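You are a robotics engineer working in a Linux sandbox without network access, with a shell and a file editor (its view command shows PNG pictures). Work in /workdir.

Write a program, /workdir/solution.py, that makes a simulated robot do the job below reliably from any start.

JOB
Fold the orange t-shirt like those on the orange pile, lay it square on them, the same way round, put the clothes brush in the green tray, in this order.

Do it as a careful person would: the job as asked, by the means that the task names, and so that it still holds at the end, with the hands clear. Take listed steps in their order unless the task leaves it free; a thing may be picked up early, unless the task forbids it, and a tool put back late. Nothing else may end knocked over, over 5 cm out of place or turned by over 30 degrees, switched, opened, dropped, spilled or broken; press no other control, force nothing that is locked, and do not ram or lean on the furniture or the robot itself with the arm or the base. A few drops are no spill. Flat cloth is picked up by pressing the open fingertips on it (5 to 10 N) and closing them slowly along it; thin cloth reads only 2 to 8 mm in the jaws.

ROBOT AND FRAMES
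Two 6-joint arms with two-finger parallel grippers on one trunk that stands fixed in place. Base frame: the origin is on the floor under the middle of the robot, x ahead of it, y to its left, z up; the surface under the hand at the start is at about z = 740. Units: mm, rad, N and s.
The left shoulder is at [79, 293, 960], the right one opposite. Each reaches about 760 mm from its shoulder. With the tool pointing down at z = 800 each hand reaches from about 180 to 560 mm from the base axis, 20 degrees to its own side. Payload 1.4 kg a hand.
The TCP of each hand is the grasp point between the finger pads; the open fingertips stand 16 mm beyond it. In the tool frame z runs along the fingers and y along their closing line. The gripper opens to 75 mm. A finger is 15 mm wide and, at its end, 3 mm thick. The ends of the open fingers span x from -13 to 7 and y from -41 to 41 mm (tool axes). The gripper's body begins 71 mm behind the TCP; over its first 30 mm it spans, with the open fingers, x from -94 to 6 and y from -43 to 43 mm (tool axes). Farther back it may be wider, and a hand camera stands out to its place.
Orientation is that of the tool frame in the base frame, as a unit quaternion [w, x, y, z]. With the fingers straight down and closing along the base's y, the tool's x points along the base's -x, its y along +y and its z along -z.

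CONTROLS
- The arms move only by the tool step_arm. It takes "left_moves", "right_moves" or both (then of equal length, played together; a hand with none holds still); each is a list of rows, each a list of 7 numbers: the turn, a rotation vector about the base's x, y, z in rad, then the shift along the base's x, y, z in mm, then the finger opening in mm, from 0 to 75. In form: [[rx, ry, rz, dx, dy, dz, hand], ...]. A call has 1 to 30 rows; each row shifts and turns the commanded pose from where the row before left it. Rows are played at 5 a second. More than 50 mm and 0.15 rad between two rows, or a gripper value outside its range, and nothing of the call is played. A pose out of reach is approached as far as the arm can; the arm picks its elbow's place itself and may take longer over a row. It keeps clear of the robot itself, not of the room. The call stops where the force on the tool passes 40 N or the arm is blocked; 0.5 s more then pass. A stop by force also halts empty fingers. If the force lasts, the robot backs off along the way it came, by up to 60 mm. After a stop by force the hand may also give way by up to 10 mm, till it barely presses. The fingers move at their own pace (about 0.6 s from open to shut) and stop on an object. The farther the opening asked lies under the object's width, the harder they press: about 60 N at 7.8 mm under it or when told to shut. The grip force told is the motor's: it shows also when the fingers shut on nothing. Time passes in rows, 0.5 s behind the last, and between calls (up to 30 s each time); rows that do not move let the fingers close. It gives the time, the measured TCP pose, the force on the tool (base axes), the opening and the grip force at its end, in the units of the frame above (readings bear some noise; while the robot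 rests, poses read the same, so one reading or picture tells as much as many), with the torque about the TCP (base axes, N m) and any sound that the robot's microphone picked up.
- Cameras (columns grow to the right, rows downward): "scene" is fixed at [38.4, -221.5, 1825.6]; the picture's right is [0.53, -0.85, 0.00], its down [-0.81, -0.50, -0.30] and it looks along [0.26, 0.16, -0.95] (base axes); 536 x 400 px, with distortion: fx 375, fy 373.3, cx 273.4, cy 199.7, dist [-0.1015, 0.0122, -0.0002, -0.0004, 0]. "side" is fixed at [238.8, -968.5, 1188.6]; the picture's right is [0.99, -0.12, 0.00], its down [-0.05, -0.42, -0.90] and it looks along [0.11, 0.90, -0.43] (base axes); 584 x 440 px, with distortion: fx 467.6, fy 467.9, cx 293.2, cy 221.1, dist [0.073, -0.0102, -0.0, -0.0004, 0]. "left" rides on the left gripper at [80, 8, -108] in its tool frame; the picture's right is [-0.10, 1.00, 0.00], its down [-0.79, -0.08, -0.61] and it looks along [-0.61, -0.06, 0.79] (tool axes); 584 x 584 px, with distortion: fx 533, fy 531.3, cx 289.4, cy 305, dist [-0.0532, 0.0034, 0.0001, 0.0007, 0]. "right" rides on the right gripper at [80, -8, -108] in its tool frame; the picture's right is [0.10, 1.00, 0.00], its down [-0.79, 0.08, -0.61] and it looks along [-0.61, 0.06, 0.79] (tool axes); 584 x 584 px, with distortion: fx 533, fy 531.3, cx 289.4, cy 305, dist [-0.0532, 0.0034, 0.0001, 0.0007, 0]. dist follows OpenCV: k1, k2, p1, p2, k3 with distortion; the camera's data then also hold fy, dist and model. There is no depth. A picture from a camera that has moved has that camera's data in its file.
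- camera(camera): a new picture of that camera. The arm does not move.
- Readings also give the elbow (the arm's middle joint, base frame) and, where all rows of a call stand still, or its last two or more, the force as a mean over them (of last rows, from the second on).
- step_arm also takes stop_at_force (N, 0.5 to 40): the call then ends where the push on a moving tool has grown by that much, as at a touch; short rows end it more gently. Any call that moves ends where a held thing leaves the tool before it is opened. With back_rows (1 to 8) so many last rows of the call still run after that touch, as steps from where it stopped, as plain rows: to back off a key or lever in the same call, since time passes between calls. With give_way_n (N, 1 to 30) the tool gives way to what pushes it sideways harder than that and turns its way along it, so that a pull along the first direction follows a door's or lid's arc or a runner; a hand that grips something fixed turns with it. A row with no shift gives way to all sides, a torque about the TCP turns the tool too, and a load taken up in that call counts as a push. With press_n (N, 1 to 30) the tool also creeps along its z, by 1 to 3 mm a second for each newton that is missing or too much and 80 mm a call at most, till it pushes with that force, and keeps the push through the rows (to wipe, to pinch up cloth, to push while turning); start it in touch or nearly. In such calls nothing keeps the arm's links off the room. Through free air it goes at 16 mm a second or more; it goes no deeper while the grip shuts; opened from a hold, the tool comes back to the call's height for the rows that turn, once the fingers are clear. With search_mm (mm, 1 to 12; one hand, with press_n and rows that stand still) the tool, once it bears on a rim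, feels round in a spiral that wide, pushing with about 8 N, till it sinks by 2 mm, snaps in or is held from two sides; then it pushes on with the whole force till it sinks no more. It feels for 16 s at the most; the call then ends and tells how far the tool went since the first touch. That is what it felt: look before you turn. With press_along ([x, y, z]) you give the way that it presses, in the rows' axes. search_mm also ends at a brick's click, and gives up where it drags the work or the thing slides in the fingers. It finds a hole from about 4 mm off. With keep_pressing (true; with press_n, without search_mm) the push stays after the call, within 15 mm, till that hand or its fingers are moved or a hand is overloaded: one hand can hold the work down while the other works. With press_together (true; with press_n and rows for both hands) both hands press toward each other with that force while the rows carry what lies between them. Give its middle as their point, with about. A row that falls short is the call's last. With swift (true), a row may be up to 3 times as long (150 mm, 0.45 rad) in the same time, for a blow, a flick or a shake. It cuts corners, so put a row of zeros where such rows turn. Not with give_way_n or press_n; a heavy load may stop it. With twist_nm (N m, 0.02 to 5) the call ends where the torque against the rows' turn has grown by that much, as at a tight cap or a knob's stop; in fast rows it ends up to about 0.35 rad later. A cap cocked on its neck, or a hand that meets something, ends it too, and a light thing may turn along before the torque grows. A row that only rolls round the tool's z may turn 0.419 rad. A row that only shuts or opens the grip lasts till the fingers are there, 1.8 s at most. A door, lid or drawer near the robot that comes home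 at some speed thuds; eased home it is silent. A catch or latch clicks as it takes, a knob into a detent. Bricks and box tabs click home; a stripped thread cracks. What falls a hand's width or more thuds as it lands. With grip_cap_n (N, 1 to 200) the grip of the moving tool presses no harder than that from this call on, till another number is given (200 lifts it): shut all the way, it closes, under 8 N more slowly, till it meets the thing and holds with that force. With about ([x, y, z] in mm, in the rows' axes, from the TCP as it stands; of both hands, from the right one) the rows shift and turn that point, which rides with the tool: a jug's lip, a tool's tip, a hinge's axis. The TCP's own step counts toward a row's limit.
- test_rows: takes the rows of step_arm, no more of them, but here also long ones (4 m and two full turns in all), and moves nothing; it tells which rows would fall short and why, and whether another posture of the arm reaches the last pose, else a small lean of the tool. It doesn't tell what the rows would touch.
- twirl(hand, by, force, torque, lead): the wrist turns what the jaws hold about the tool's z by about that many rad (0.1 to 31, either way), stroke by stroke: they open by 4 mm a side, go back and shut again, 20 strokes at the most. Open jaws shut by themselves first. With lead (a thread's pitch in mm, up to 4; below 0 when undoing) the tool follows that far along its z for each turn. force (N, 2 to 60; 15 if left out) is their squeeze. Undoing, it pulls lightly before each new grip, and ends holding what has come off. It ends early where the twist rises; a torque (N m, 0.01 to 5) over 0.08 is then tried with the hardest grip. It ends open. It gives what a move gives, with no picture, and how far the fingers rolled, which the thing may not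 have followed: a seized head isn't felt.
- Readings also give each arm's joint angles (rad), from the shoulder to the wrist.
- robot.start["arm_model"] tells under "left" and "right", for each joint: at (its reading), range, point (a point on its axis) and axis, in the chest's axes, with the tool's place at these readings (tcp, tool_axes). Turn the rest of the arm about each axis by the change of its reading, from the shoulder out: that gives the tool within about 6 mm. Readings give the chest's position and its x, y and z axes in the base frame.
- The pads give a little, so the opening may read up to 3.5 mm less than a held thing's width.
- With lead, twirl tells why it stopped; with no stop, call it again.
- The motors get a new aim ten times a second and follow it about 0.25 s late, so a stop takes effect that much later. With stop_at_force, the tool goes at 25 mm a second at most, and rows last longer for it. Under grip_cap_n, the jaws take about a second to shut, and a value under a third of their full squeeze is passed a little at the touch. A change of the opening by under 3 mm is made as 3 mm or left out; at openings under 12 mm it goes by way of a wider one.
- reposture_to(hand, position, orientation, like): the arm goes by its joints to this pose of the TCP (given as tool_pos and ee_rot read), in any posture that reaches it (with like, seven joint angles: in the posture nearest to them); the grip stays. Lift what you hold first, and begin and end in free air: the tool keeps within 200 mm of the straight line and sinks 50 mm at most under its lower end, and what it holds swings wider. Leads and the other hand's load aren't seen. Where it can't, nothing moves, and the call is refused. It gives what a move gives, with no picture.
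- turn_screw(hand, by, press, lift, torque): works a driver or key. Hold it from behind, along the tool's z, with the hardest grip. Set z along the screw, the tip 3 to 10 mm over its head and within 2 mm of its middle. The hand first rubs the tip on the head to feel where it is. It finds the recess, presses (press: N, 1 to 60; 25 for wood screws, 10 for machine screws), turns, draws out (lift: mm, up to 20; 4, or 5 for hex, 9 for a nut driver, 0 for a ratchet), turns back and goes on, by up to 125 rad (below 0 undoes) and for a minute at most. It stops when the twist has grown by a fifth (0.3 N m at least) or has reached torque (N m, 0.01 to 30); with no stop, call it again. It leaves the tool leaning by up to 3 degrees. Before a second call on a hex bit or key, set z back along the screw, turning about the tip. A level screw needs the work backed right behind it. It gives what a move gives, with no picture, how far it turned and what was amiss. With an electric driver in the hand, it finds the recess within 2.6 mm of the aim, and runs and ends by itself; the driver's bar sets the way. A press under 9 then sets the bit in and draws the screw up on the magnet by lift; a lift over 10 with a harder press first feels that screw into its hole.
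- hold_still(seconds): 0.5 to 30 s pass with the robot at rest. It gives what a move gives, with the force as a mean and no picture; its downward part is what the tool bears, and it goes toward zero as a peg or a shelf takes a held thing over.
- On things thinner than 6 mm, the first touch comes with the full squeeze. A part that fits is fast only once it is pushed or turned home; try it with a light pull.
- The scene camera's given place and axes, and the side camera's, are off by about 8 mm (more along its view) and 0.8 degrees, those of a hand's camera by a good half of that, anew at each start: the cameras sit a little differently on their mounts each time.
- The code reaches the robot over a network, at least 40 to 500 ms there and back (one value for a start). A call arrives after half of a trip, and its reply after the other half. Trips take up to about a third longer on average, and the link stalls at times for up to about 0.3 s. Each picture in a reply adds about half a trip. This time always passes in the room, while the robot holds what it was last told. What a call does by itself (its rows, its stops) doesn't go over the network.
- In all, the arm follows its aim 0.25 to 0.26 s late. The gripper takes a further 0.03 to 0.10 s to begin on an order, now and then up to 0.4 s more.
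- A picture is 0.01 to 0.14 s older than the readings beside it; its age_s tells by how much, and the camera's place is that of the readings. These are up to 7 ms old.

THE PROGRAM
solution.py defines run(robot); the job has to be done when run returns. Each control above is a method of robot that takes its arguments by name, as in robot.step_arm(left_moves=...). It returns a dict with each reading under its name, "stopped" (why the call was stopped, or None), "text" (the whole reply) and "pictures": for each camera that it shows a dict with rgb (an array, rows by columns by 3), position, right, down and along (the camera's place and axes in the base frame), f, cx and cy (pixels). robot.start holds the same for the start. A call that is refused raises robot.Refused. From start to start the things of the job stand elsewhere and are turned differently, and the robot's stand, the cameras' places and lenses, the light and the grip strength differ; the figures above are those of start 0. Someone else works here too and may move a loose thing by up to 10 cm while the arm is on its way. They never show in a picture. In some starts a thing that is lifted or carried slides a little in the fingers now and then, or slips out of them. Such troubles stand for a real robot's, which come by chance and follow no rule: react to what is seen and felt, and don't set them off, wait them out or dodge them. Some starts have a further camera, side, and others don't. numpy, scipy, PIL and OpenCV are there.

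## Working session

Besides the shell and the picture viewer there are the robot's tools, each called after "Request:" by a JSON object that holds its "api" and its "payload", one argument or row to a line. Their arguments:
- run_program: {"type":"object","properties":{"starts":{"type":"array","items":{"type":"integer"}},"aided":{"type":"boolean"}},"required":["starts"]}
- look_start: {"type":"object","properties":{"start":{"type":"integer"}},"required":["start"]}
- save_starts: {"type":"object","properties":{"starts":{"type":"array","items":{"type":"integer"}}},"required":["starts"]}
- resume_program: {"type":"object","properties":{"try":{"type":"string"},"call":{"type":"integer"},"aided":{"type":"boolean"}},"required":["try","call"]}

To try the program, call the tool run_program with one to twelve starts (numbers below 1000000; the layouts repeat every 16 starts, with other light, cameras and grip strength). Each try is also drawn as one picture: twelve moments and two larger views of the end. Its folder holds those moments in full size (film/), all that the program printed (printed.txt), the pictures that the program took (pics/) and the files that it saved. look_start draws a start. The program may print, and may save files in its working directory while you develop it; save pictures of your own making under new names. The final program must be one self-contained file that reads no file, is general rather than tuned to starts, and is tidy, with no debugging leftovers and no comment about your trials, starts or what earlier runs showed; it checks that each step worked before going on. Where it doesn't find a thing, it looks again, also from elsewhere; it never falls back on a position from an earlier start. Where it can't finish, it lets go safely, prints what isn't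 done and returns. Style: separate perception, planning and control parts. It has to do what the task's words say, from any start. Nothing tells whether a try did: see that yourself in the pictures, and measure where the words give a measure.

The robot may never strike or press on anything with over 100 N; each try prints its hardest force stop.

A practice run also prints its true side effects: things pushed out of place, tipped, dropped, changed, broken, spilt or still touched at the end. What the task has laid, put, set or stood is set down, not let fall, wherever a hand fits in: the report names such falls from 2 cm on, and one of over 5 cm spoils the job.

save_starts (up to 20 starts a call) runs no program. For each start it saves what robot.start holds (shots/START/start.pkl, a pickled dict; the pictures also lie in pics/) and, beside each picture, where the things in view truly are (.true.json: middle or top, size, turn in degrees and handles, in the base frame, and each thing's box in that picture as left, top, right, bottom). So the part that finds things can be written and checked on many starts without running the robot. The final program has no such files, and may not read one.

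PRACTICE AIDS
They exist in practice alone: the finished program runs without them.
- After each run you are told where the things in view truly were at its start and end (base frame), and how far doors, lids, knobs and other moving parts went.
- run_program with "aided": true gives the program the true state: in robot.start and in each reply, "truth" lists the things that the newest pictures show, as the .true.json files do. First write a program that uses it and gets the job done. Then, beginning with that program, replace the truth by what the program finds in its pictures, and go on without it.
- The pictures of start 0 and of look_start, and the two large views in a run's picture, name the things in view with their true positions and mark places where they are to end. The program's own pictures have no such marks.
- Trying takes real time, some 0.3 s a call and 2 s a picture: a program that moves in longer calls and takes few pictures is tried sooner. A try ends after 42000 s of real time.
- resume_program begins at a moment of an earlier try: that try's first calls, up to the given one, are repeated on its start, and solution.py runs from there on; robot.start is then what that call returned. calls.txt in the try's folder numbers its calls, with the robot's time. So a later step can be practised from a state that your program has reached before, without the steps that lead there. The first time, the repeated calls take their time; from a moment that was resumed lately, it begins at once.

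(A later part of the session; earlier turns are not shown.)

```bash
cd /workdir && cat src/0_head.py src/1_perception.py
```

```text
"""Fold the orange t-shirt, lay it on the orange pile, put the clothes brush in the green tray.

The shirt stays print up throughout. It is slid round until it lies crosswise, both sides are
folded under, the strip is slid on until its collar points away, and it is lifted by its middle
line, which halves it, and laid on the pile. Units: mm, rad, N; base frame.
"""
import contextlib
import itertools
import math
from dataclasses import dataclass, replace
from functools import cached_property, partial

import cv2
import numpy as np
from scipy import ndimage
from scipy.optimize import least_squares
from scipy.spatial.distance import cdist
from scipy.spatial.transform import Rotation

SIDES = ("left", "right")
SIGN = {"left": 1, "right": -1}
TABLE = 740.0
CLOTH = TABLE + 2.0
UP = np.array([0.0, 0.0, 1.0])
FINGERTIP = 16.0
OPEN = 75.0
rad = math.radians


class Trouble(Exception):
    """A step that cannot be finished."""


def wrap(angle, period=2 * math.pi):
    return (angle + period / 2) % period - period / 2


def direction(angle):
    return np.array([math.cos(angle), math.sin(angle), 0.0])


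@dataclass(frozen=True)
class Patch:
    """A rectangle on a level plane; a garment's heading points to its collar."""
    x: float
    y: float
    heading: float
    length: float
    width: float
    z: float = CLOTH

    @property
    def centre(self):
        return np.array([self.x, self.y, self.z])

    @property
    def along(self):
        return direction(self.heading)

    @property
    def across(self):
        return direction(self.heading + math.pi / 2)

    def at(self, along, across, up=0.0):
        return self.centre + along * self.along + across * self.across + up * UP

    def local(self, points):
        return (np.asarray(points)[..., :2] - self.centre[:2]) @ np.array([self.along[:2], self.across[:2]]).T

    def distance(self, points):
        return np.linalg.norm(np.maximum(abs(self.local(points)) - [self.length / 2, self.width / 2], 0), axis=-1)

    def holds(self, points, margin=0.0):
        return self.distance(points) <= margin

    def corners(self):
        return np.array([self.at(a * self.length / 2, b * self.width / 2) for a in (-1, 1) for b in (-1, 1)])

    def moved(self, along=0.0, across=0.0, turn=0.0, **changes):
        x, y, _ = self.at(along, across)
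        return replace(self, x=x, y=y, heading=self.heading + turn, **changes)

    def shifted(self, by):
        return replace(self, x=self.x + by[0], y=self.y + by[1])

    def toward(self, other, share):
        x, y, z = self.centre + (other.centre - self.centre) * share
        return replace(self, x=x, y=y, z=z, heading=self.heading + wrap(other.heading - self.heading) * share)
# ---------------------------------------------------------------------------- perception

WORKSPACE = Patch(520.0, 0.0, 0.0, 720.0, 1500.0)
FIRST_LOOK = Patch(480.0, 0.0, 0.0, 450.0, 700.0)
SEAM_STEP = 1.5
PACKET = 31.0       # thickness of a freshly folded shirt
BRUSH_HEIGHT = 28.0
TRAY_FLOOR = TABLE + 4.0
TRAY_RIM = TABLE + 14.0
TIP_CORNERS = np.array([[7.0, -39.0, FINGERTIP], [7.0, 39.0, FINGERTIP]])


class View:
    """A picture with its camera; shift corrects the camera's given place."""

    def __init__(self, picture, shift=0.0):
        self.rgb = np.asarray(picture["rgb"], np.float32)
        self.position = np.array(picture["position"], float) + shift
        self.axes = np.array([picture["right"], picture["down"], picture["along"]], float)
        self.focal = np.array([picture["f"], picture.get("fy", picture["f"])], float)
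        self.middle = np.array([picture["cx"], picture["cy"]], float)
        self.distortion = picture.get("dist", [0.0] * 5)

    def project(self, points):
        x, y, depth = np.moveaxis((points - self.position) @ self.axes.T, -1, 0)
        x, y = np.clip([x, y] / np.maximum(depth, 1e-3), -1.3, 1.3)
        k1, k2, p1, p2, k3 = self.distortion
        r2 = x * x + y * y
        gain = 1 + r2 * (k1 + r2 * (k2 + r2 * k3))
        u = x * gain + 2 * p1 * x * y + p2 * (r2 + 2 * x * x)
        v = y * gain + 2 * p2 * x * y + p1 * (r2 + 2 * y * y)
        return np.stack([u, v], -1) * self.focal + self.middle


class Plan:
    """What a view shows of a patch, as if seen from straight above, with the white set neutral."""

    def __init__(self, view, patch, step):
        self.step = step
        along, across = np.meshgrid(*[np.arange(-round(size / 2 / step), round(size / 2 / step) + 1) * step
                                      for size in (patch.length, patch.width)], indexing="ij")
        self.points = patch.centre + along[..., None] * patch.along + across[..., None] * patch.across
        pixels = view.project(self.points).astype(np.float32)
        self.seen = ((pixels >= 0) & (pixels <= np.array(view.rgb.shape[1::-1]) - 1)).all(-1)
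        rgb = cv2.remap(cv2.GaussianBlur(view.rgb, (0, 0), 0.6), pixels[..., 0], pixels[..., 1], cv2.INTER_LINEAR)
        floor = rgb.min(-1) * self.seen
        white = np.median(rgb[floor >= np.percentile(floor, 88)], axis=0)
        self.red, self.green, self.blue = np.moveaxis(rgb / np.maximum(white, 1.0), -1, 0) * self.seen
        self.warmth = (self.red - self.blue) / np.maximum(self.red, 0.05)
        self.hue = (self.green - self.blue) / np.maximum(self.red - self.blue, 0.01)

    def orange(self):
        mask = (self.warmth > 0.33) & (self.hue < 0.43) & (self.red > 0.3)
        return ndimage.binary_fill_holes(ndimage.binary_closing(mask))

    def wooden(self):
        return (self.warmth > 0.28) & (self.hue > 0.42) & (self.hue < 0.8) & (self.red > 0.42)

    def bristly(self):
        wood_between = (self.warmth > 0.25) & (self.hue > 0.38) & (self.hue < 0.85) & (self.red > 0.15)
        return ndimage.binary_closing(wood_between, iterations=4)

    def greenish(self):
        return (self.green - np.maximum(self.red, self.blue) > 0.18 * self.green) & (self.green > 0.2)

    def paleness(self):
        return np.clip(self.blue / np.maximum(self.red, 0.05), 0, 1).astype(np.float32)

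    def depth(self, mask):
        return cv2.distanceTransform(mask.astype(np.uint8), cv2.DIST_L2, cv2.DIST_MASK_PRECISE) * self.step

    def blobs(self, mask, least_area):
        """The connected parts of a mask, the largest first."""
        labels, _ = ndimage.label(mask)
        areas = np.bincount(labels.ravel())[1:] * self.step ** 2
        return [labels == i + 1 for i in np.argsort(-areas) if areas[i] >= least_area]


def around(patch, margin, **changes):
    return replace(patch, length=patch.length + 2 * margin, width=patch.width + 2 * margin, **changes)


def enclosing(points):
    """The smallest rectangle round some points of a level plane."""
    (x, y), (first, second), angle = cv2.minAreaRect(points[:, :2].astype(np.float32))
    heading = wrap(rad(angle + (90 if second > first else 0)), math.pi)
    return Patch(x, y, heading, max(first, second), min(first, second), points[0, 2])


def edges(points, patch, stations):
    """The right and the left edge of a shape at some stations along a patch."""
    along, across = patch.local(points).T
    slices = [across[abs(along - station) < 4] for station in stations]
    return np.array([(part.min(), part.max()) if len(part) else (np.nan, np.nan) for part in slices]).T


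def straight_line(stations, values):
    """Slope and offset of a line through the values, unmoved by a few strays."""
    known = np.isfinite(values)
    if known.sum() < len(values) / 2:
        return 0.0, 0.0
    return least_squares(lambda line: np.polyval(line, stations[known]) - values[known], [0.0, 0.0],
                         loss="soft_l1", f_scale=1.5).x


def square_up(points, patch):
    """Lay a patch on a shape's middle line, from end to end, as wide as its hem half."""
    for _ in range(3):
        low, high = np.percentile(patch.local(points)[:, 0], [0.2, 99.9])
        patch = patch.moved(along=(low + high) / 2, length=high - low)
        stations = np.linspace(-0.45, 0.38, 40) * patch.length
        right, left = edges(points, patch, stations)
        slope, offset = straight_line(stations, (left + right) / 2)
        patch = patch.moved(across=offset, turn=math.atan(slope), width=np.nanmedian((left - right)[stations < 0]))
    return patch


def align_to_side(points, patch):
    """Lay a flat shirt's patch on a shirt of which only the hem and the left side are unfolded."""
    stations = np.linspace(-0.45, 0.0, 25) * patch.length
    for _ in range(3):
        slope, offset = straight_line(stations, edges(points, patch, stations)[1])
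        patch = patch.moved(across=offset - patch.width / 2, turn=math.atan(slope))
    return patch.moved(along=np.percentile(patch.local(points)[:, 0], 0.2) + patch.length / 2)


def align_to_waist(points, patch):
    """Lay a patch on a strip that may be a little bent, so that its middle lies midway between the edges."""
    patch = square_up(points, patch)
    return patch.moved(across=np.nanmean(edges(points, patch, np.linspace(-40, 40, 9))))


def mirror_axis(plan, mask):
    """The heading of a flat shirt: along its axis of symmetry, toward the wider end."""
    points = plan.points[mask][::7, :2]
    centre = points.mean(0)
    hull = set(map(tuple, np.round(points / 12).astype(int)))

    def match(angle):
        normal = direction(angle + math.pi / 2)[:2]
        mirrored = points - 2 * np.outer((points - centre) @ normal, normal)
        return sum(cell in hull for cell in map(tuple, np.round(mirrored / 12).astype(int)))

    patch = Patch(*centre, max(np.radians(np.arange(0, 180, 3)), key=match), 0.0, 0.0)
    along, across = patch.local(points).T
    return patch if np.average(along, weights=across ** 4) > 0 else patch.moved(turn=-math.pi)


def find_garments(view):
    """The flat shirt and, roughly, the orange pile."""
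    plan = Plan(view, WORKSPACE, 2.5)
    orange = plan.orange()
    cores = plan.blobs(plan.depth(orange) > 60, 400)
    if len(cores) < 2:
        return None
    pile = around(enclosing(plan.points[cores[1]]), 60)
    rest = next(blob for blob in plan.blobs(orange & ~pile.holds(plan.points, 6), 400) if blob[cores[0]].any())
    return square_up(plan.points[rest], mirror_axis(plan, rest)), pile


def garment_points(view, guess, pile):
    """The points of the garment that lies about where guess is."""
    plan = Plan(view, around(guess, 230), 2.0)
    blobs = plan.blobs(plan.orange() & ~pile.holds(plan.points, 14), 20000)
    return plan.points[blobs[0]] if blobs else None


def find_print(view, patch):
    """The middle of the boldest part of the print on a garment, or the garment's if it is hidden."""
    plan = Plan(view, around(patch, 60), 2.0)
    inside = (plan.depth(plan.orange()) > 25) & patch.holds(plan.points)
    if not inside.any():
        return patch.centre
    pale = (plan.paleness() - np.median(plan.paleness()[inside])) * inside
    boldness = cv2.GaussianBlur(pale, (0, 0), 18 / plan.step)
    return plan.points.reshape(-1, 3)[boldness.argmax()]


def find_pile(view, guess):
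    """The top of the pile that lies about where guess is; its print lies toward the folded end."""
    plan = Plan(view, around(guess, 160), 1.5)
    orange = plan.orange()
    depth = plan.depth(orange)
    cores = [core for core in plan.blobs(depth > 60, 400) if enclosing(plan.points[core]).length < 150]
    if not cores:
        return None
    core = min(cores, key=lambda blob: np.linalg.norm(plan.points[blob].mean(0) - guess.centre))
    top = orange & around(enclosing(plan.points[core]), 64).holds(plan.points)
    points = plan.points[top]
    inside = top & (depth > 12)
    ink = np.maximum(plan.paleness()[inside] - np.median(plan.paleness()[inside]) - 0.12, 0)
    if ink.sum() == 0:
        return None
    middle = np.average(plan.points[inside], axis=0, weights=ink)
    pile = enclosing(points)
    collarward = plan.points[inside].mean(0) - middle
    pile = max((pile.moved(turn=k * math.pi / 2) for k in range(4)), key=lambda patch: patch.along @ collarward)
    for _ in range(2):
        stations = np.linspace(-0.3, 0.2, 20) * pile.length
        slopes = [straight_line(stations, edge)[0] for edge in edges(points, pile, stations)]
        pile = pile.moved(turn=math.atan(np.mean(slopes)))
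    low, high = np.percentile(pile.local(points), [0.3, 99.7], axis=0)
    flank = (pile.local(view.position) - pile.local(middle)) * (pile.z - TABLE - 12) / (view.position[2] - pile.z)
    low, high = low - np.minimum(flank, 0), high - np.maximum(flank, 0)
    pile = pile.moved(along=(low[0] + high[0]) / 2, across=pile.local(middle)[1], length=high[0] - low[0],
                      width=high[1] - low[1])
    return replace(pile, heading=wrap(pile.heading))


def seams(view, patch):
    """The fine shading of the orange cloth in a patch, in steps of SEAM_STEP."""
    plan = Plan(view, patch, SEAM_STEP)
    cloth = (plan.warmth > 0.33) & (plan.hue < 0.43) & (plan.red > 0.2)
    cloth = ndimage.binary_erosion(cloth, iterations=2).astype(np.float32)
    shade = np.log(np.maximum(plan.red, 0.05)).astype(np.float32)
    fine, coarse = (cv2.GaussianBlur(shade * cloth, (0, 0), blur) / (cv2.GaussianBlur(cloth, (0, 0), blur) + 1e-4)
                    for blur in (1.0, 4.0))
    return np.clip(fine - coarse, -0.08, 0.08) * cloth


def collar_offset(bare, covered, pile):
    """How far the collar of a shirt laid on the pile lies from that of the pile's top (along, across)."""
    reach = 36
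    search = around(pile.moved(along=pile.length / 2 - 38, length=42.0, width=108.0), reach * SEAM_STEP)
    collar = seams(bare, search)[reach:-reach, reach:-reach]
    laid = seams(covered, replace(search, z=pile.z + PACKET))
    logo = pile.local(find_print(covered, replace(pile, z=pile.z + PACKET))) - pile.local(find_print(bare, pile))
    expected = logo[0] - 7 if np.linalg.norm(logo) < 50 else 0.0    # the hands hide the print's near end, or all of it
    likely = abs(np.arange(-reach, reach + 1) * SEAM_STEP - expected)[:, None] < 20
    best = (0.4, None)
    for degrees in range(-15, 16, 5):
        turn = cv2.getRotationMatrix2D(((collar.shape[1] - 1) / 2, 0.8 * collar.shape[0]), degrees, 1.0)
        scores = cv2.matchTemplate(laid, cv2.warpAffine(collar, turn, collar.shape[::-1]), cv2.TM_CCOEFF_NORMED)
        scores = scores * likely
        if scores.max() > best[0]:
            best = (scores.max(), (np.array(np.unravel_index(scores.argmax(), scores.shape)) - reach) * SEAM_STEP)
    return best[1]


def lit_edges(view, pile):
    """The right and the left edge of the cloth on the pile's far half, without the shaded flanks."""
    plan = Plan(view, around(pile, 70), 1.5)
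    orange = plan.orange()
    lit = orange & (plan.red > 0.8 * np.percentile(plan.red[orange & pile.holds(plan.points)], 55))
    lit = ndimage.binary_closing(ndimage.binary_opening(lit, iterations=2), iterations=4)
    blobs = plan.blobs(lit & pile.moved(along=45.0, length=50.0, width=400.0).holds(plan.points), 3000)
    return np.percentile(pile.local(plan.points[blobs[0]])[:, 1], [0, 100]) if blobs else None


def lay_errors(bare, covered, pile):
    """How far a laid shirt is off: its collar along and across the pile, and its lower half across it."""
    collar = collar_offset(bare, covered, pile)
    if collar is None:
        return np.zeros(3)
    below, laid = lit_edges(bare, pile), lit_edges(covered, replace(pile, z=pile.z + PACKET / 3))
    if below is None or laid is None:
        return np.array([*collar, 0.0])
    return np.array([*collar, np.mean(laid - below) - collar[1] / 3])


def overhang(view, pile):
    """How far the cloth on the pile reaches out beyond it."""
    plan = Plan(view, around(pile, 160), 2.5)
    blobs = plan.blobs(ndimage.binary_opening(plan.orange(), iterations=2), 20000)
    return pile.distance(plan.points[blobs[0]]).max() if blobs else None


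def find_box(plan, mask, lengths, widths, least_share):
    """A rectangle of about the given size, wholly in view on a light ground, that a part of a mask fills enough."""
    light = np.maximum(plan.red, plan.green) > 0.45
    in_view = ndimage.binary_erosion(plan.seen, iterations=4)
    for blob in plan.blobs(ndimage.binary_opening(ndimage.binary_closing(mask, iterations=2), iterations=2), 900):
        box = enclosing(plan.points[blob])
        filled = blob.sum() * plan.step ** 2 > least_share * box.length * box.width
        sized = lengths[0] < box.length < lengths[1] and widths[0] < box.width < widths[1]
        if filled and sized and in_view[blob].all() and light[box.holds(plan.points, 50) & ~blob].mean() > 0.55:
            return box
    return None


def find_brush(view, region):
    """The brush, whichever side of it is up."""
    plan, lengths = Plan(view, region, 2.0), (85, 150)
    back = find_box(plan, plan.wooden(), lengths, (8, 52), 0.6)
    return back or find_box(plan, plan.bristly(), lengths, (25, 52), 0.6)


def find_tray(view, region):
    plan = Plan(view, region, 2.0)
    return find_box(plan, plan.greenish(), (135, 230), (60, 125), 0.25)


def tray_offset(view, tray):
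    """How far left of its expected place the sides of the tray are seen."""
    plan = Plan(view, around(tray, 40, z=TRAY_RIM), 1.5)
    right, left = edges(plan.points[plan.greenish()], tray, np.linspace(-0.4, 0.4, 17) * tray.length)
    whole = abs(left - right - tray.width) < 12
    return np.median((left + right)[whole]) / 2 if whole.sum() >= 3 else 0.0


def has_moved(before, now, region, colour):
    """Whether a colour shows where it did not before; what the arms hide counts for nothing."""
    earlier, later = Plan(before, region, 2.5), Plan(now, region, 2.5)
    return bool(later.blobs(colour(later) & (earlier.depth(~colour(earlier)) > 6), 300))


def mount_error(picture, tcp, axes):
    """How far a hand camera sits from its given place (tool axes), told by the open fingertips."""
    view = View(picture)
    corners = tcp + TIP_CORNERS @ axes.T
    red = cv2.GaussianBlur(view.rgb[..., 0], (0, 0), 1.0)
    tips = []
    for column, row in np.round(view.project(corners)).astype(int):
        window = red[row - 60:row + 110, column - 70:column + 70]
        dark, light = np.percentile(window, [3, 75])
        labels, _ = ndimage.label(window < dark + 0.4 * (light - dark))
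        rows, columns = np.nonzero(labels == np.bincount(labels[-1], minlength=2)[1:].argmax() + 1)
        if len(rows) < 500 or rows.min() == 0:
            return None
        tips.append([column - 70 + columns[rows <= rows.min() + 4].mean(), row - 60 + rows.min()])
    found = least_squares(lambda error: (view.project(corners - axes @ error) - tips).ravel(), np.zeros(3))
    return found.x if np.linalg.norm(found.x) < 18 and abs(found.fun).max() < 8 else None


def scene_error(scene, close, spot, level):
    """What must be added to the scene camera's places, told by a print that a hand camera sees
    at the touched spot; level is that spot's true height."""
    near = Plan(close, Patch(*spot[:2], 0.0, 100.0, 100.0, spot[2]), 0.5)
    clear = ndimage.binary_erosion(near.red > 0.55 * np.percentile(near.red[near.seen], 70), iterations=6)
    clear = clear.astype(np.float32)
    pale = cv2.GaussianBlur(near.paleness() * clear, (0, 0), 5) / (cv2.GaussianBlur(clear, (0, 0), 5) + 1e-6)
    pale, clear = pale[::2, ::2], clear[::2, ::2]
    far = Plan(scene, Patch(*spot[:2], 0.0, 200.0, 200.0, level), 1.0).paleness()
    best = (0.6, None)
    for degrees in range(-8, 9, 2):
        turn = cv2.getRotationMatrix2D((50, 50), degrees, 1.0)
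        scores = cv2.matchTemplate(far, cv2.warpAffine(pale, turn, pale.shape), cv2.TM_CCOEFF_NORMED,
                                   mask=cv2.warpAffine(clear, turn, pale.shape, flags=cv2.INTER_NEAREST))
        scores = np.nan_to_num(scores, posinf=0, neginf=0)
        if scores.max() > best[0]:
            best = (scores.max(), np.array([*(50 - np.array(np.unravel_index(scores.argmax(), scores.shape))), 0.0]))
    return best[1]
```

```bash
cd /workdir && cat src/2_planning.py src/3_control.py
```

```text
# ---------------------------------------------------------------------------- planning

FINGERS_DOWN = np.diag([-1.0, 1.0, -1.0])
HAND_BALLS = np.array([[80, 0, -108], [-82, 31, -83], [-82, -31, -83], [-6, 31, -83], [-6, -31, -83],
                       [-44, 0, -135], [-44, 0, -175]], float)
HAND_RADII = np.array([35, 15, 15, 15, 15, 38, 42], float)
DECK_CORNER = np.array([155.0, 460.0, 870.0])   # of the platform that carries the arms
CRUISE = TABLE + 125.0
REST_RADIUS = 205.0
MOST_ROLL = rad(67)
PARK_BEARINGS = {"left": (10, 35, -15, -45), "right": (10, 35, 60, 80, -15, -45)}   # degrees outward; a wall is left

# How dearly yaw, lean and roll are given up where a pose is out of reach.
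ANY_ATTITUDE = (1.0, 0.3, 0.5)
LEVEL_JAWS = (1.0, 0.3, 3.0)
STEADY_LEAN = (0.4, 1.0, 0.6)

HOLD_SPAN = 50.0        # from the strip's middle line to each hand
TAUT_SPAN = 54.0
HOLD_LEAN = rad(34)
HANG_LEAN = rad(38)
LAY_ROLL = rad(18)
LAY_START = (50.0, 3.0)     # beyond the pile's far edge, and left of its middle
LAY_END = (22.0, 0.0)       # inside its near edge, and left of its middle
LAY_HEIGHT = 26.0
SLIDE_LAG = rad(6)
STIFF_REACH = 460.0     # farther out, an arm gives way when it presses
NEAREST_SLIDE = DECK_CORNER[0] + 140.0      # nearer, a hand has to lean back and its wrist meets the other arm


@dataclass(frozen=True)
class SideFold:
    line: dict          # left of the shirt's middle line at each hand, as a share of its width
    lifts: dict         # how high each hand lifts that line
    swing: float        # how far inward it is carried
    overrun: float      # how far past its place it is laid back, which pulls the flap straight
    most_left: float    # the share of the shirt's width that may show afterwards


SIDE_FOLDS = (SideFold({"left": -0.2, "right": -0.215}, {"left": 180.0, "right": 180.0}, 150.0, 40.0, 0.92),
              SideFold({"left": 0.255, "right": 0.275}, {"left": 150.0, "right": 160.0}, 150.0, 15.0, 0.78))


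@dataclass(frozen=True)
class Hold:
    """Where fingertips press on a garment to slide it; a yaw of None is left to the arm."""
    along: float
    across: float
    pull: float         # how far they draw along it on the way, which keeps it taut
    yaw: float = None
    roll: float = 0.0


@dataclass(frozen=True)
class Pinch:
    opening: float
    force: float
    thicknesses: tuple  # the least that the fingers must hold at each attempt; the first one is that of all layers
    creep: float = 0.0  # how far that force pushes leaning fingertips ahead


SHIRT_PINCH = Pinch(50.0, 10.0, (2.6, 2.6, 2.1, 2.1, 1.4))
STRIP_PINCH = Pinch(OPEN, 15.0, (5.5, 4.2, 4.2, 2.6, 2.6), 3.0)


@dataclass(frozen=True, eq=False)
class Pose:
    """The fingertips' place; yaw turns the hand, lean tips the fingers forward, roll to the left."""
    tip: np.ndarray
    yaw: float
    lean: float = 0.0
    roll: float = 0.0

    @property
    def attitude(self):
        return np.array([self.yaw, self.lean, self.roll])

    @cached_property
    def axes(self):
        (cy, cl, cr), (sy, sl, sr) = np.cos(self.attitude), np.sin(self.attitude)
        return (np.array([[cy, -sy, 0], [sy, cy, 0], [0, 0, 1]]) @ np.array([[1, 0, 0], [0, cr, -sr], [0, sr, cr]])
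                @ np.array([[cl, 0, -sl], [0, 1, 0], [sl, 0, cl]]) @ FINGERS_DOWN)

    @property
    def tcp(self):
        return self.tip - FINGERTIP * self.axes[:, 2]

    @property
    def balls(self):
        return self.tcp + HAND_BALLS @ self.axes.T

    def shifted(self, by):
        return replace(self, tip=self.tip + by)

    def toward(self, other, share):
        return pose_of(self.tip + (other.tip - self.tip) * share,
                       Rotation.from_rotvec(self.turn_to(other) * share).as_matrix() @ self.axes)

    def turn_to(self, other):
        return Rotation.from_matrix(other.axes @ self.axes.T).as_rotvec()


def pose_of(tip, axes, near_yaw=0.0):
    yaw, roll, back = Rotation.from_matrix(axes @ FINGERS_DOWN).as_euler("ZXY")
    return Pose(tip, near_yaw + wrap(yaw - near_yaw), -back, roll)


class Arm:
    """The geometry of one arm, taken from the robot's arm model."""

    def __init__(self, model, chest):
        points, axes = np.array(model["point"]) + chest, np.array(model["axis"])
        tcp, tool = np.array(model["tcp"]) + chest, np.array(model["tool_axes"])
        wrist = points[5] + axes[5] * ((points[6] - points[5]) @ axes[5])
        self.base = np.array([*points[0, :2], points[1, 2]])
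        self.offset, self.upper, self.fore, self.link = np.linalg.norm(
            np.diff([self.base, points[1], points[3], points[4], wrist], axis=0), axis=1)
        self.wrist = tool @ (wrist - tcp)
        joints = [1, 3, 4, 5, 6]
        limits = np.array(model["range"])[joints]
        self.play = (limits[:, 1] - limits[:, 0]) / 2 - 0.04
        self.middle = limits.mean(1) - np.array(model["at"])[joints] + self.solve(tcp, tool.T)[0]
        self.middle[3:] = 0.0

    def solve(self, tcp, axes):
        """The angles from the shoulder out, the reach to spare, and the joints' places."""
        wrist = tcp + axes @ self.wrist
        bearing = self.bearing(wrist)
        out, sideways = direction(bearing), direction(bearing + math.pi / 2)
        fingers = axes[:, 2]
        lean = math.atan2(fingers @ out, -fingers[2])
        shoulder = self.base + self.offset * out
        forearm_end = wrist - self.link * (math.sin(lean) * out - math.cos(lean) * UP)
        ahead, height = (forearm_end - shoulder) @ out, forearm_end[2] - shoulder[2]
        span, slope = math.hypot(ahead, height), math.atan2(height, ahead)
        upper = slope + corner_angle(self.upper, span, self.fore)
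        fore = slope - corner_angle(self.fore, span, self.upper)
        back = -(math.cos(lean) * out + math.sin(lean) * UP)
        angles = np.array([math.pi / 2 - upper, upper - fore, fore + math.pi / 2 - lean,
                           math.asin(max(-1.0, min(1.0, fingers @ sideways))),
                           math.atan2(-axes[:, 1] @ back, axes[:, 0] @ back)])
        elbow = shoulder + self.upper * (math.cos(upper) * out + math.sin(upper) * UP)
        return angles, self.upper + self.fore - span, np.array([shoulder, elbow, forearm_end, wrist, tcp])

    def bearing(self, point):
        return math.atan2(point[1] - self.base[1], point[0] - self.base[0])

    def reach(self, point):
        return math.dist(point[:2], self.base[:2])

    def margins(self, pose, other=None):
        """The room left, in about mm, to the arm's limits, the table, the robot and the other hand."""
        angles, spare, _ = self.solve(pose.tcp, pose.axes)
        balls = pose.balls
        off_deck = abs(balls) - DECK_CORNER
        rooms = [[spare - 6, 200 * (MOST_ROLL - abs(pose.roll))], 200 * (self.play - abs(angles - self.middle)),
                 balls[:, 2] - HAND_RADII - TABLE + 4,
                 np.linalg.norm((balls - self.base)[:, :2], axis=1) - HAND_RADII - 55,
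                 np.linalg.norm(np.maximum(off_deck, 0), axis=1) + np.minimum(off_deck.max(1), 0) - HAND_RADII - 20]
        if other is not None:
            rooms.append((cdist(balls, other.balls) - HAND_RADII).min(1) - HAND_RADII - 6)
        return np.concatenate(rooms)

    def misfits(self, attitude, wish, weights, other):
        lacking = np.maximum(0, 8 - self.margins(Pose(wish.tip, *attitude), other))
        return np.concatenate([weights * (attitude - wish.attitude), 0.2 * lacking])

    def fit(self, wish, weights=ANY_ATTITUDE, other=None):
        """The pose at the wished place whose attitude is the nearest one that the arm can take."""
        if not self.misfits(wish.attitude, wish, weights, other).any():
            return wish
        bearing = self.bearing(wish.tip)
        guesses = ([np.clip(wish.yaw, bearing - 1.8, bearing + 1.8), wish.lean, wish.roll],
                   [np.clip(wish.yaw, bearing - 0.8, bearing + 0.8), 0.7, 0.0])
        fits = [least_squares(self.misfits, guess, args=(wish, weights, other), max_nfev=30) for guess in guesses]
        return Pose(wish.tip, *min(fits, key=lambda found: found.cost).x)

    def strain(self, wish, weights=ANY_ATTITUDE):
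        """How far a wished pose lies from one that the arm can take."""
        return np.linalg.norm(self.misfits(self.fit(wish, weights).attitude, wish, weights, None))


def corner_angle(first, second, opposite):
    return math.acos(max(-1.0, min(1.0, (first ** 2 + second ** 2 - opposite ** 2) / (2 * first * second))))


def fitted(arms, stage, weights=ANY_ATTITUDE):
    """A stage (a pose for each hand that moves) brought within reach, the hands clear of each other."""
    poses, other = {}, None
    for side, wish in stage.items():
        other = poses[side] = arms[side].fit(wish, weights, other)
    return poses


def shifted(stage, by):
    return {side: pose.shifted(by) for side, pose in stage.items()}


def in_steps(stages, speed):
    """The stages with enough between them that no step is longer than speed."""
    steps = stages[:1]
    for start, goal in zip(stages, stages[1:]):
        count = math.ceil(max(max(np.linalg.norm(goal[side].tip - start[side].tip) / speed,
                                  np.linalg.norm(start[side].turn_to(goal[side])) / 0.12, 1) for side in goal))
        steps += [{side: start[side].toward(goal[side], (i + 1) / count) for side in goal} for i in range(count)]
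    return steps


def plan_route(arms, start, goal):
    """Up, across above all things on the table and clear of the shoulders, and down."""
    def waypoint(side, share):
        first, last = start[side], goal[side]
        tip = first.tip + (last.tip - first.tip) * share
        out = (tip - arms[side].base) * [1, 1, 0]
        return Pose(tip + UP * max(0, CRUISE - tip[2]) + out * max(0, REST_RADIUS / np.linalg.norm(out) - 1),
                    *(first.attitude + (last.attitude - first.attitude) * share))

    stages = [{side: waypoint(side, share) for side in goal} for share in np.linspace(0, 1, 7)]
    return [fitted(arms, stage) for stage in stages + [goal]]


def rest_pose(arms, side, outward=10.0, radius=REST_RADIUS):
    arm, bearing = arms[side], SIGN[side] * rad(outward)
    return arm.fit(Pose(arm.base + radius * direction(bearing), bearing, rad(5)))


def plan_parks(arms, eye, patches):
    """Places to rest the arms, those first that hide the least of some patches from a camera."""
    def hidden(side, pose):
        joints = arms[side].solve(pose.tcp, pose.axes)[2]
        points = np.concatenate([*(np.linspace(a, b, 6) for a, b in zip(joints, joints[1:])), pose.balls])
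        scale = (eye[2] - TABLE) / (eye[2] - points[:, 2])
        shadow = eye + (points - eye) * scale[:, None]
        return sum((np.maximum(0, 60 * scale - patch.distance(shadow)) ** 2).sum() for patch in patches)

    ranked = {side: sorted((rest_pose(arms, side, outward) for outward in PARK_BEARINGS[side]),
                           key=partial(hidden, side)) for side in SIDES}
    elbow_aside = (rest_pose(arms, "left", 35), rest_pose(arms, "right", -70, 400.0))
    return [dict(zip(SIDES, poses)) for poses in (*zip(*ranked.values()), elbow_aside)]


def plan_slide(arms, start, goal, holds):
    """Stages for fingertips that press on a garment, draw it taut and slide it from start to goal.

    It goes to the right only late, when its end has swung past the pile.
    """
    shares, bulge = np.linspace(0, 1, 9), max(10.0, 0.4 * (start.y - goal.y))
    patches = [start.toward(goal, share) for share in shares]
    patches = [replace(patch, y=patch.y + bulge * 6.75 * share * (1 - share) ** 2)
               for patch, share in zip(patches, shares)]
    halfway = patches[len(patches) // 2]
    tautnesses = np.minimum(1, 0.4 * np.sign(shares) + shares)

    def pose(side, hold, patch, tautness):
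        easiest = arms[side].bearing(halfway.at(hold.along, hold.across)) - halfway.heading
        yaw, weights = (easiest, ANY_ATTITUDE) if hold.yaw is None else (hold.yaw, LEVEL_JAWS)
        wish = Pose(patch.at(hold.along + hold.pull * tautness, hold.across), patch.heading + yaw, rad(10), hold.roll)
        return arms[side].fit(wish, weights)

    return [{side: pose(side, hold, patch, tautness) for side, hold in holds.items()}
            for patch, tautness in zip(patches, tautnesses)]


def shirt_holds(shirt):
    return {"left": Hold(-0.33 * shirt.length, -0.36 * shirt.width, -6.5),
            "right": Hold(0.36 * shirt.length, 0.32 * shirt.width, 7.0)}


def strip_holds(strip):
    """The open left hand has a fingertip over each flap, and presses harder on the one that trails."""
    return {"left": Hold(-0.37 * strip.length, 3.0, -18.0, 0.0, rad(-2)), "right": Hold(0.22 * strip.length, 0.0, 9.0)}


def fold_pinches(shirt, line, width):
    """The left hand at the hem and the right one at the shoulder, the jaws closing across a fold line."""
    return {"left": Pose(shirt.at(23 - shirt.length / 2, line["left"] * width), shirt.heading),
            "right": Pose(shirt.at(shirt.length / 2 - 26, line["right"] * width), shirt.heading + math.pi)}


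def follow_print(fold, shirt, logo):
    """A side fold whose line keeps its distance from the print, if the shirt lies a little bent."""
    bend = np.clip(shirt.local(logo)[1] / shirt.width, -0.02, 0.05)
    return replace(fold, line={**fold.line, "right": fold.line["right"] + bend})


def crosswise_place(arms, shirt):
    """Where to fold the sides: with the near sleeve on the table, as far as the arms reach."""
    def cost(ahead):
        place = replace(shirt, x=shirt.x + ahead, y=shirt.y - 15, heading=-math.pi / 2)
        pinches = fold_pinches(place.moved(across=-SIDE_FOLDS[0].overrun), SIDE_FOLDS[1].line, shirt.width)
        return max(arms[side].strain(pose, LEVEL_JAWS) for side, pose in pinches.items()) + abs(ahead - 30) / 700, place

    return min(map(cost, range(-45, 31, 15)), key=lambda choice: choice[0])[1]


def plan_side_fold(arms, pinches, outward, fold):
    """Stages that lift a fold line till its flap hangs, and stages that lay it back on the flap."""
    def stage(out, share, gap=0.0):
        return fitted(arms, {side: pose.shifted(outward * out + UP * (fold.lifts[side] * share + gap))
                             for side, pose in pinches.items()})

    lift = [stage(fold.swing * (math.cos(angle) - 1), math.sin(angle)) for angle in np.radians([30, 45, 60, 75, 90])]
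    lay = [stage((fold.swing + fold.overrun) * share - fold.swing, 1 - share, 8 * share)
           for share in np.linspace(0, 1, 7)[1:]]
    return lift, lay


def middle_hold(line, span, lean=HOLD_LEAN, roll=0.0):
    """The hands facing each other on the strip's middle line, the jaws closing across that line."""
    return {side: Pose(line.at(0, SIGN[side] * span), line.heading - SIGN[side] * math.pi / 2, lean, SIGN[side] * roll)
            for side in SIDES}


def strip_pinches(strip):
    """The hold on a lying strip, a little toward its hem, so that this ends up hidden under the shoulders."""
    return middle_hold(strip.moved(along=-5.0, z=CLOTH + 5), HOLD_SPAN, roll=rad(-1))


def lengthwise_place(arms, strip, pile, near_edge):
    """Where to pick the strip up: collar away, clear of the pile, in good reach of both hands."""
    def cost(heading, y):
        x = max(strip.x - 30, max(near_edge - 10, NEAREST_SLIDE) + 0.37 * strip.length)
        place = replace(strip, x=x, y=y, heading=heading)
        likely = place.moved(turn=-SLIDE_LAG)
        hold = middle_hold(likely, HOLD_SPAN)
        strain = 2.5 * max(arms[side].strain(pose, LEVEL_JAWS) for side, pose in hold.items())
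        strain += sum(max(0, arms[side].reach(pose.tip) - STIFF_REACH) ** 2 for side, pose in hold.items()) / 200 ** 2
        gap = pile.distance([*np.linspace(*likely.corners()[::2], 12), hold["right"].balls[0]]).min()
        return strain + 0.3 * abs(heading - strip.heading) + abs(y - strip.y) / 1500 + max(0, 50 - gap) / 25, place

    choices = itertools.product(np.radians([-20, -10, 0]), strip.y + np.arange(-75, 31, 15))
    return min(itertools.starmap(cost, choices), key=lambda choice: choice[0])[1]


def hanging_line(strip, pile):
    """Where the strip's middle line has to be for its ends to hang higher than the pile."""
    return replace(strip, z=pile.z + strip.length / 2 + 29)


def plan_hang(arms, strip, pile):
    """Stages that lift the strip by its middle line; the hands lean further, which keeps the flaps shut."""
    top = hanging_line(strip, pile)
    return [fitted(arms, middle_hold(strip.toward(top, share), TAUT_SPAN, HOLD_LEAN + HANG_LEAN * share), STEADY_LEAN)
            for share in np.linspace(0, 1, 6)[1:]]


def stretch_across(arms, pile):
    """From 0 to 1, how far the left arm has to stretch across: it sags, and the collar hangs to the right."""
    return float(np.clip((arms["left"].base[1] - pile.y - 470) / 190, 0, 1))


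def first_aim(arms, pile):
    return np.array([0.0, 2 + 34 * stretch_across(arms, pile), 0.0])


def plan_lay(arms, strip, pile, span, aim):
    """Stages that carry the hanging strip past the pile, that lay it back on it, and that leave it.

    aim moves the collar along and across the pile, and the lower half across it: the upper half follows
    the line through the hands, the lower one their path.
    """
    def stage(line, lean, roll, sag=0.0, spread=0.0):
        hold = middle_hold(line, span + spread, HOLD_LEAN + lean, roll)
        return fitted(arms, {**hold, "left": hold["left"].shifted(UP * (5 + sag))}, STEADY_LEAN)

    top, turn, sag = hanging_line(strip, pile), aim[1] / 210, 12 * stretch_across(arms, pile)
    leftward = LAY_START[1] - 0.7 * aim[1] + aim[2]
    farthest = pile.moved(pile.length / 2 + LAY_START[0], leftward, turn, z=top.z - 41)
    for short in range(0, 101, 5):
        start = farthest.shifted(-short * direction(arms["left"].bearing(farthest.centre)))
        wish = middle_hold(start, span, HOLD_LEAN + HANG_LEAN, LAY_ROLL)["left"]
        if arms["left"].strain(wish, STEADY_LEAN) < 0.25 + 0.003 * short:
            break
    end = pile.moved(LAY_END[0] + aim[0] - pile.length / 2, LAY_END[1] + 0.3 * aim[1], turn, z=pile.z + LAY_HEIGHT)
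    carry = [stage(top.toward(replace(start, z=top.z), share), HANG_LEAN, LAY_ROLL * share, sag * share)
             for share in np.linspace(0, 1, 10)[1:]]
    lay = [stage(start.toward(end, share), HANG_LEAN * min(1, 2.5 - 2.25 * share), LAY_ROLL, sag * (1 - share))
           for share in np.linspace(0, 1, 8)]
    leave = [stage(end.moved(along=-20 * share, z=end.z + 80 * share), 0.0, LAY_ROLL * (1 - share), spread=20 * share)
             for share in (0.3, 1.0)]
    return carry, lay, leave


def plan_transfer(arm, brush, place):
    """The poses at which a hand takes the brush across its middle and sets it down, equally tilted."""
    def cost(yaws, lean, roll):
        poses = [Pose(patch.centre * [1, 1, 0] + UP * (patch.z + 10), yaw, lean, roll)
                 for patch, yaw in zip((brush, place), yaws)]
        lacking = sum(max(0, 12 - arm.margins(pose.shifted(UP * up)).min()) for pose in poses for up in (0, 70))
        twist = sum(abs(pose.yaw - arm.bearing(pose.tip)) for pose in poses)
        return lacking + abs(lean) + 3 * abs(roll) + 0.05 * twist, poses

    def yaws_at(patch):
        yaws = wrap(patch.heading, math.pi) + np.array([-math.pi, 0, math.pi])
        return yaws[abs(yaws - arm.bearing(patch.centre)) < 2.1]

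    choices = itertools.product(itertools.product(yaws_at(brush), yaws_at(place)),
                                np.radians(range(0, 46, 5)), np.radians([0, -12, 12]))
    return min(itertools.starmap(cost, choices), key=lambda choice: choice[0])[1]


def moved_with(pose, before, after):
    """A pose at the middle of a patch, after that has been moved."""
    turn = wrap(after.heading - before.heading, math.pi)
    return replace(pose.shifted(after.centre - before.centre), yaw=pose.yaw + turn)
# ---------------------------------------------------------------------------- control

MOST_ROWS = 30
PRESS_DOWN = {"press_along": [0, 0, -1]}
TILT_PER_DRIFT = rad(0.25)      # in a pinch the lower fingertip sticks and draws the hand its way
MOST_TILT = rad(6)


class Rig:
    """Moves the hands through stages and keeps the latest readings."""

    def __init__(self, robot):
        self.robot = robot
        self.reading = robot.start
        chest = np.array(robot.start["chest position"], float)
        self.arms = {side: Arm(robot.start["arm_model"][side], chest) for side in SIDES}
        self.opening = dict.fromkeys(SIDES, OPEN)
        self.bias = dict.fromkeys(SIDES, np.zeros(3))       # corrects a hand's readings
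        self.mount = dict.fromkeys(SIDES, np.zeros(3))      # corrects its camera's place, in tool axes
        self.tilt = dict.fromkeys(SIDES, 0.0)               # the roll at which its fingertips are truly level

    def correct(self, side, bias):
        self.arms[side].base += bias - self.bias[side]
        self.bias[side] = bias

    def pose(self, side):
        w, x, y, z = self.reading[f"{side}_ee_rot"]
        axes = Rotation.from_quat([x, y, z, w]).as_matrix()
        tip = np.array(self.reading[f"{side}_tool_pos"]) + FINGERTIP * axes[:, 2] + self.bias[side]
        return pose_of(tip, axes, self.arms[side].bearing(tip))

    def stage(self, sides=SIDES):
        return {side: self.pose(side) for side in sides}

    def levelled(self, stage):
        stage = {side: replace(pose, roll=pose.roll + self.tilt[side]) for side, pose in stage.items()}
        return fitted(self.arms, stage, LEVEL_JAWS)

    def span(self):
        return np.linalg.norm(self.pose("left").tip - self.pose("right").tip) / 2

    def width(self, side):
        return self.reading[f"{side}_width"]

    def off(self, stage):
        return max(np.linalg.norm(self.pose(side).tip - pose.tip) for side, pose in stage.items())

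    def picture(self, camera):
        return self.robot.camera(camera=camera)["pictures"][camera]

    def hand_view(self, side, find_mount=False):
        picture, pose = self.picture(side), self.pose(side)
        mount = mount_error(picture, pose.tcp - self.bias[side], pose.axes) if find_mount else None
        if mount is not None:
            self.mount[side] = mount
        return View(picture, self.bias[side] + pose.axes @ self.mount[side])

    def play(self, rows, **options):
        moves = {f"{side}_moves": np.array(rows[side], float).tolist() for side in rows}
        self.reading = self.robot.step_arm(**moves, **options)
        return self.reading["stopped"]

    def grip(self, openings, rows=2, **options):
        self.opening.update(openings)
        return self.play({side: [[0] * 6 + [opening]] * rows for side, opening in openings.items()}, **options)

    def follow(self, stages, speed=40.0, pause=0, **options):
        """Move through the stages, going on from where a call fell short; gives the reason of a stop."""
        sides = list(stages[0])
        steps = in_steps([self.stage(sides), *stages], speed) + stages[-1:] * pause
        setbacks = 0
        while len(steps) > 1:
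            part, steps = steps[:MOST_ROWS + 1], steps[min(MOST_ROWS, len(steps) - 1):]
            rows = {side: [[*a[side].turn_to(b[side]), *(b[side].tcp - a[side].tcp), self.opening[side]]
                           for a, b in zip(part, part[1:])] for side in sides}
            if self.play(rows, **options):
                return self.reading["stopped"]
            if self.off(part[-1]) > 40:
                setbacks += 1
                if setbacks > 4:
                    raise Trouble("an arm cannot go where it is needed")
                reached = min(range(len(part)), key=lambda i: self.off(part[i]))
                steps = in_steps([self.stage(sides), *part[reached + 1 + setbacks:-1], *steps], speed)
        return None

    def move(self, stages, speed=40.0, pause=0, **options):
        stopped = self.follow(stages, speed, pause, **options)
        if stopped:
            raise Trouble(stopped)

    def travel(self, goal, openings=None, speed=42.0):
        self.opening.update(openings or {})
        self.move(plan_route(self.arms, self.stage(goal), goal), speed)

    def rise(self, sides, height=70.0):
        here = self.stage(sides)
        self.move([fitted(self.arms, shifted(here, UP * height * share)) for share in (0.35, 1.0)], 25.0)

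    def lower(self, sides):
        """Go down till the hands meet something or nearly reach the table."""
        goal = {side: pose.shifted(UP * (TABLE + 12 - pose.tip[2])) for side, pose in self.stage(sides).items()}
        self.follow([fitted(self.arms, goal)], 8.0, stop_at_force=18)

    def press(self, sides, force):
        """Sink till the hands rest on something with that force."""
        for rows in (7, 3, 3, 5, 5):
            before = self.stage(sides)
            self.grip({side: self.opening[side] for side in sides}, rows, press_n=force, **PRESS_DOWN)
            if all(before[side].tip[2] - self.pose(side).tip[2] < 1.5 for side in sides):
                return

    def unload(self, sides):
        """Go straight up a little, so that arms bent by pressing spring back."""
        self.follow([shifted(self.stage(sides), UP * 26)], 13.0)

    def slide(self, stages, force):
        """Press the fingertips on cloth and draw it through the stages."""
        stages = [self.levelled(stage) for stage in stages]
        self.move([shifted(stages[0], UP * 6)])
        self.press(SIDES, force)
        sunk = {side: UP * (self.pose(side).tip[2] - stages[0][side].tip[2]) for side in SIDES}
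        stages = [{side: pose.shifted(sunk[side]) for side, pose in stage.items()} for stage in stages[1:]]
        self.move(stages, 12.0, 2, press_n=force, **PRESS_DOWN)
        self.rise(SIDES)

    def smooth_out(self, sides, opening):
        """Undo a pinch: open the fingers along the cloth and leave it."""
        self.grip(dict.fromkeys(sides, opening), 6, press_n=6, **PRESS_DOWN)
        self.unload(sides)

    def pinch(self, stage, force, creep=0.0):
        """Press the open fingertips on cloth and close them along it; pressing pushes them ahead by creep."""
        self.move([shifted(stage, UP * 5)])
        opening = max(self.opening[side] for side in stage)
        widths, start = [opening, *np.arange(opening, 0, -5), 0, 0, 0], self.stage(stage)
        self.opening.update({side: 0.0 for side in stage})
        for _ in range(4):
            rows = {}
            for side, pose in start.items():
                now = self.pose(side)       # a stop leaves the hand where pressing has bent it
                back = np.array([*now.turn_to(pose), *((pose.tcp - now.tcp) * [1, 1, 0] - creep * direction(pose.yaw))])
                rows[side] = [[*(back / 3 * (0 < i <= 3)), width] for i, width in enumerate(widths)]
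            if not self.play(rows, press_n=force, **PRESS_DOWN):
                break
            widths = [width for width in widths if width < max(map(self.width, stage))] + [0]
        for side, pose in start.items():
            drift = (self.pose(side).tip - pose.tip) @ direction(pose.yaw + math.pi / 2)
            self.tilt[side] = np.clip(self.tilt[side] + TILT_PER_DRIFT * drift, -MOST_TILT, MOST_TILT)
```

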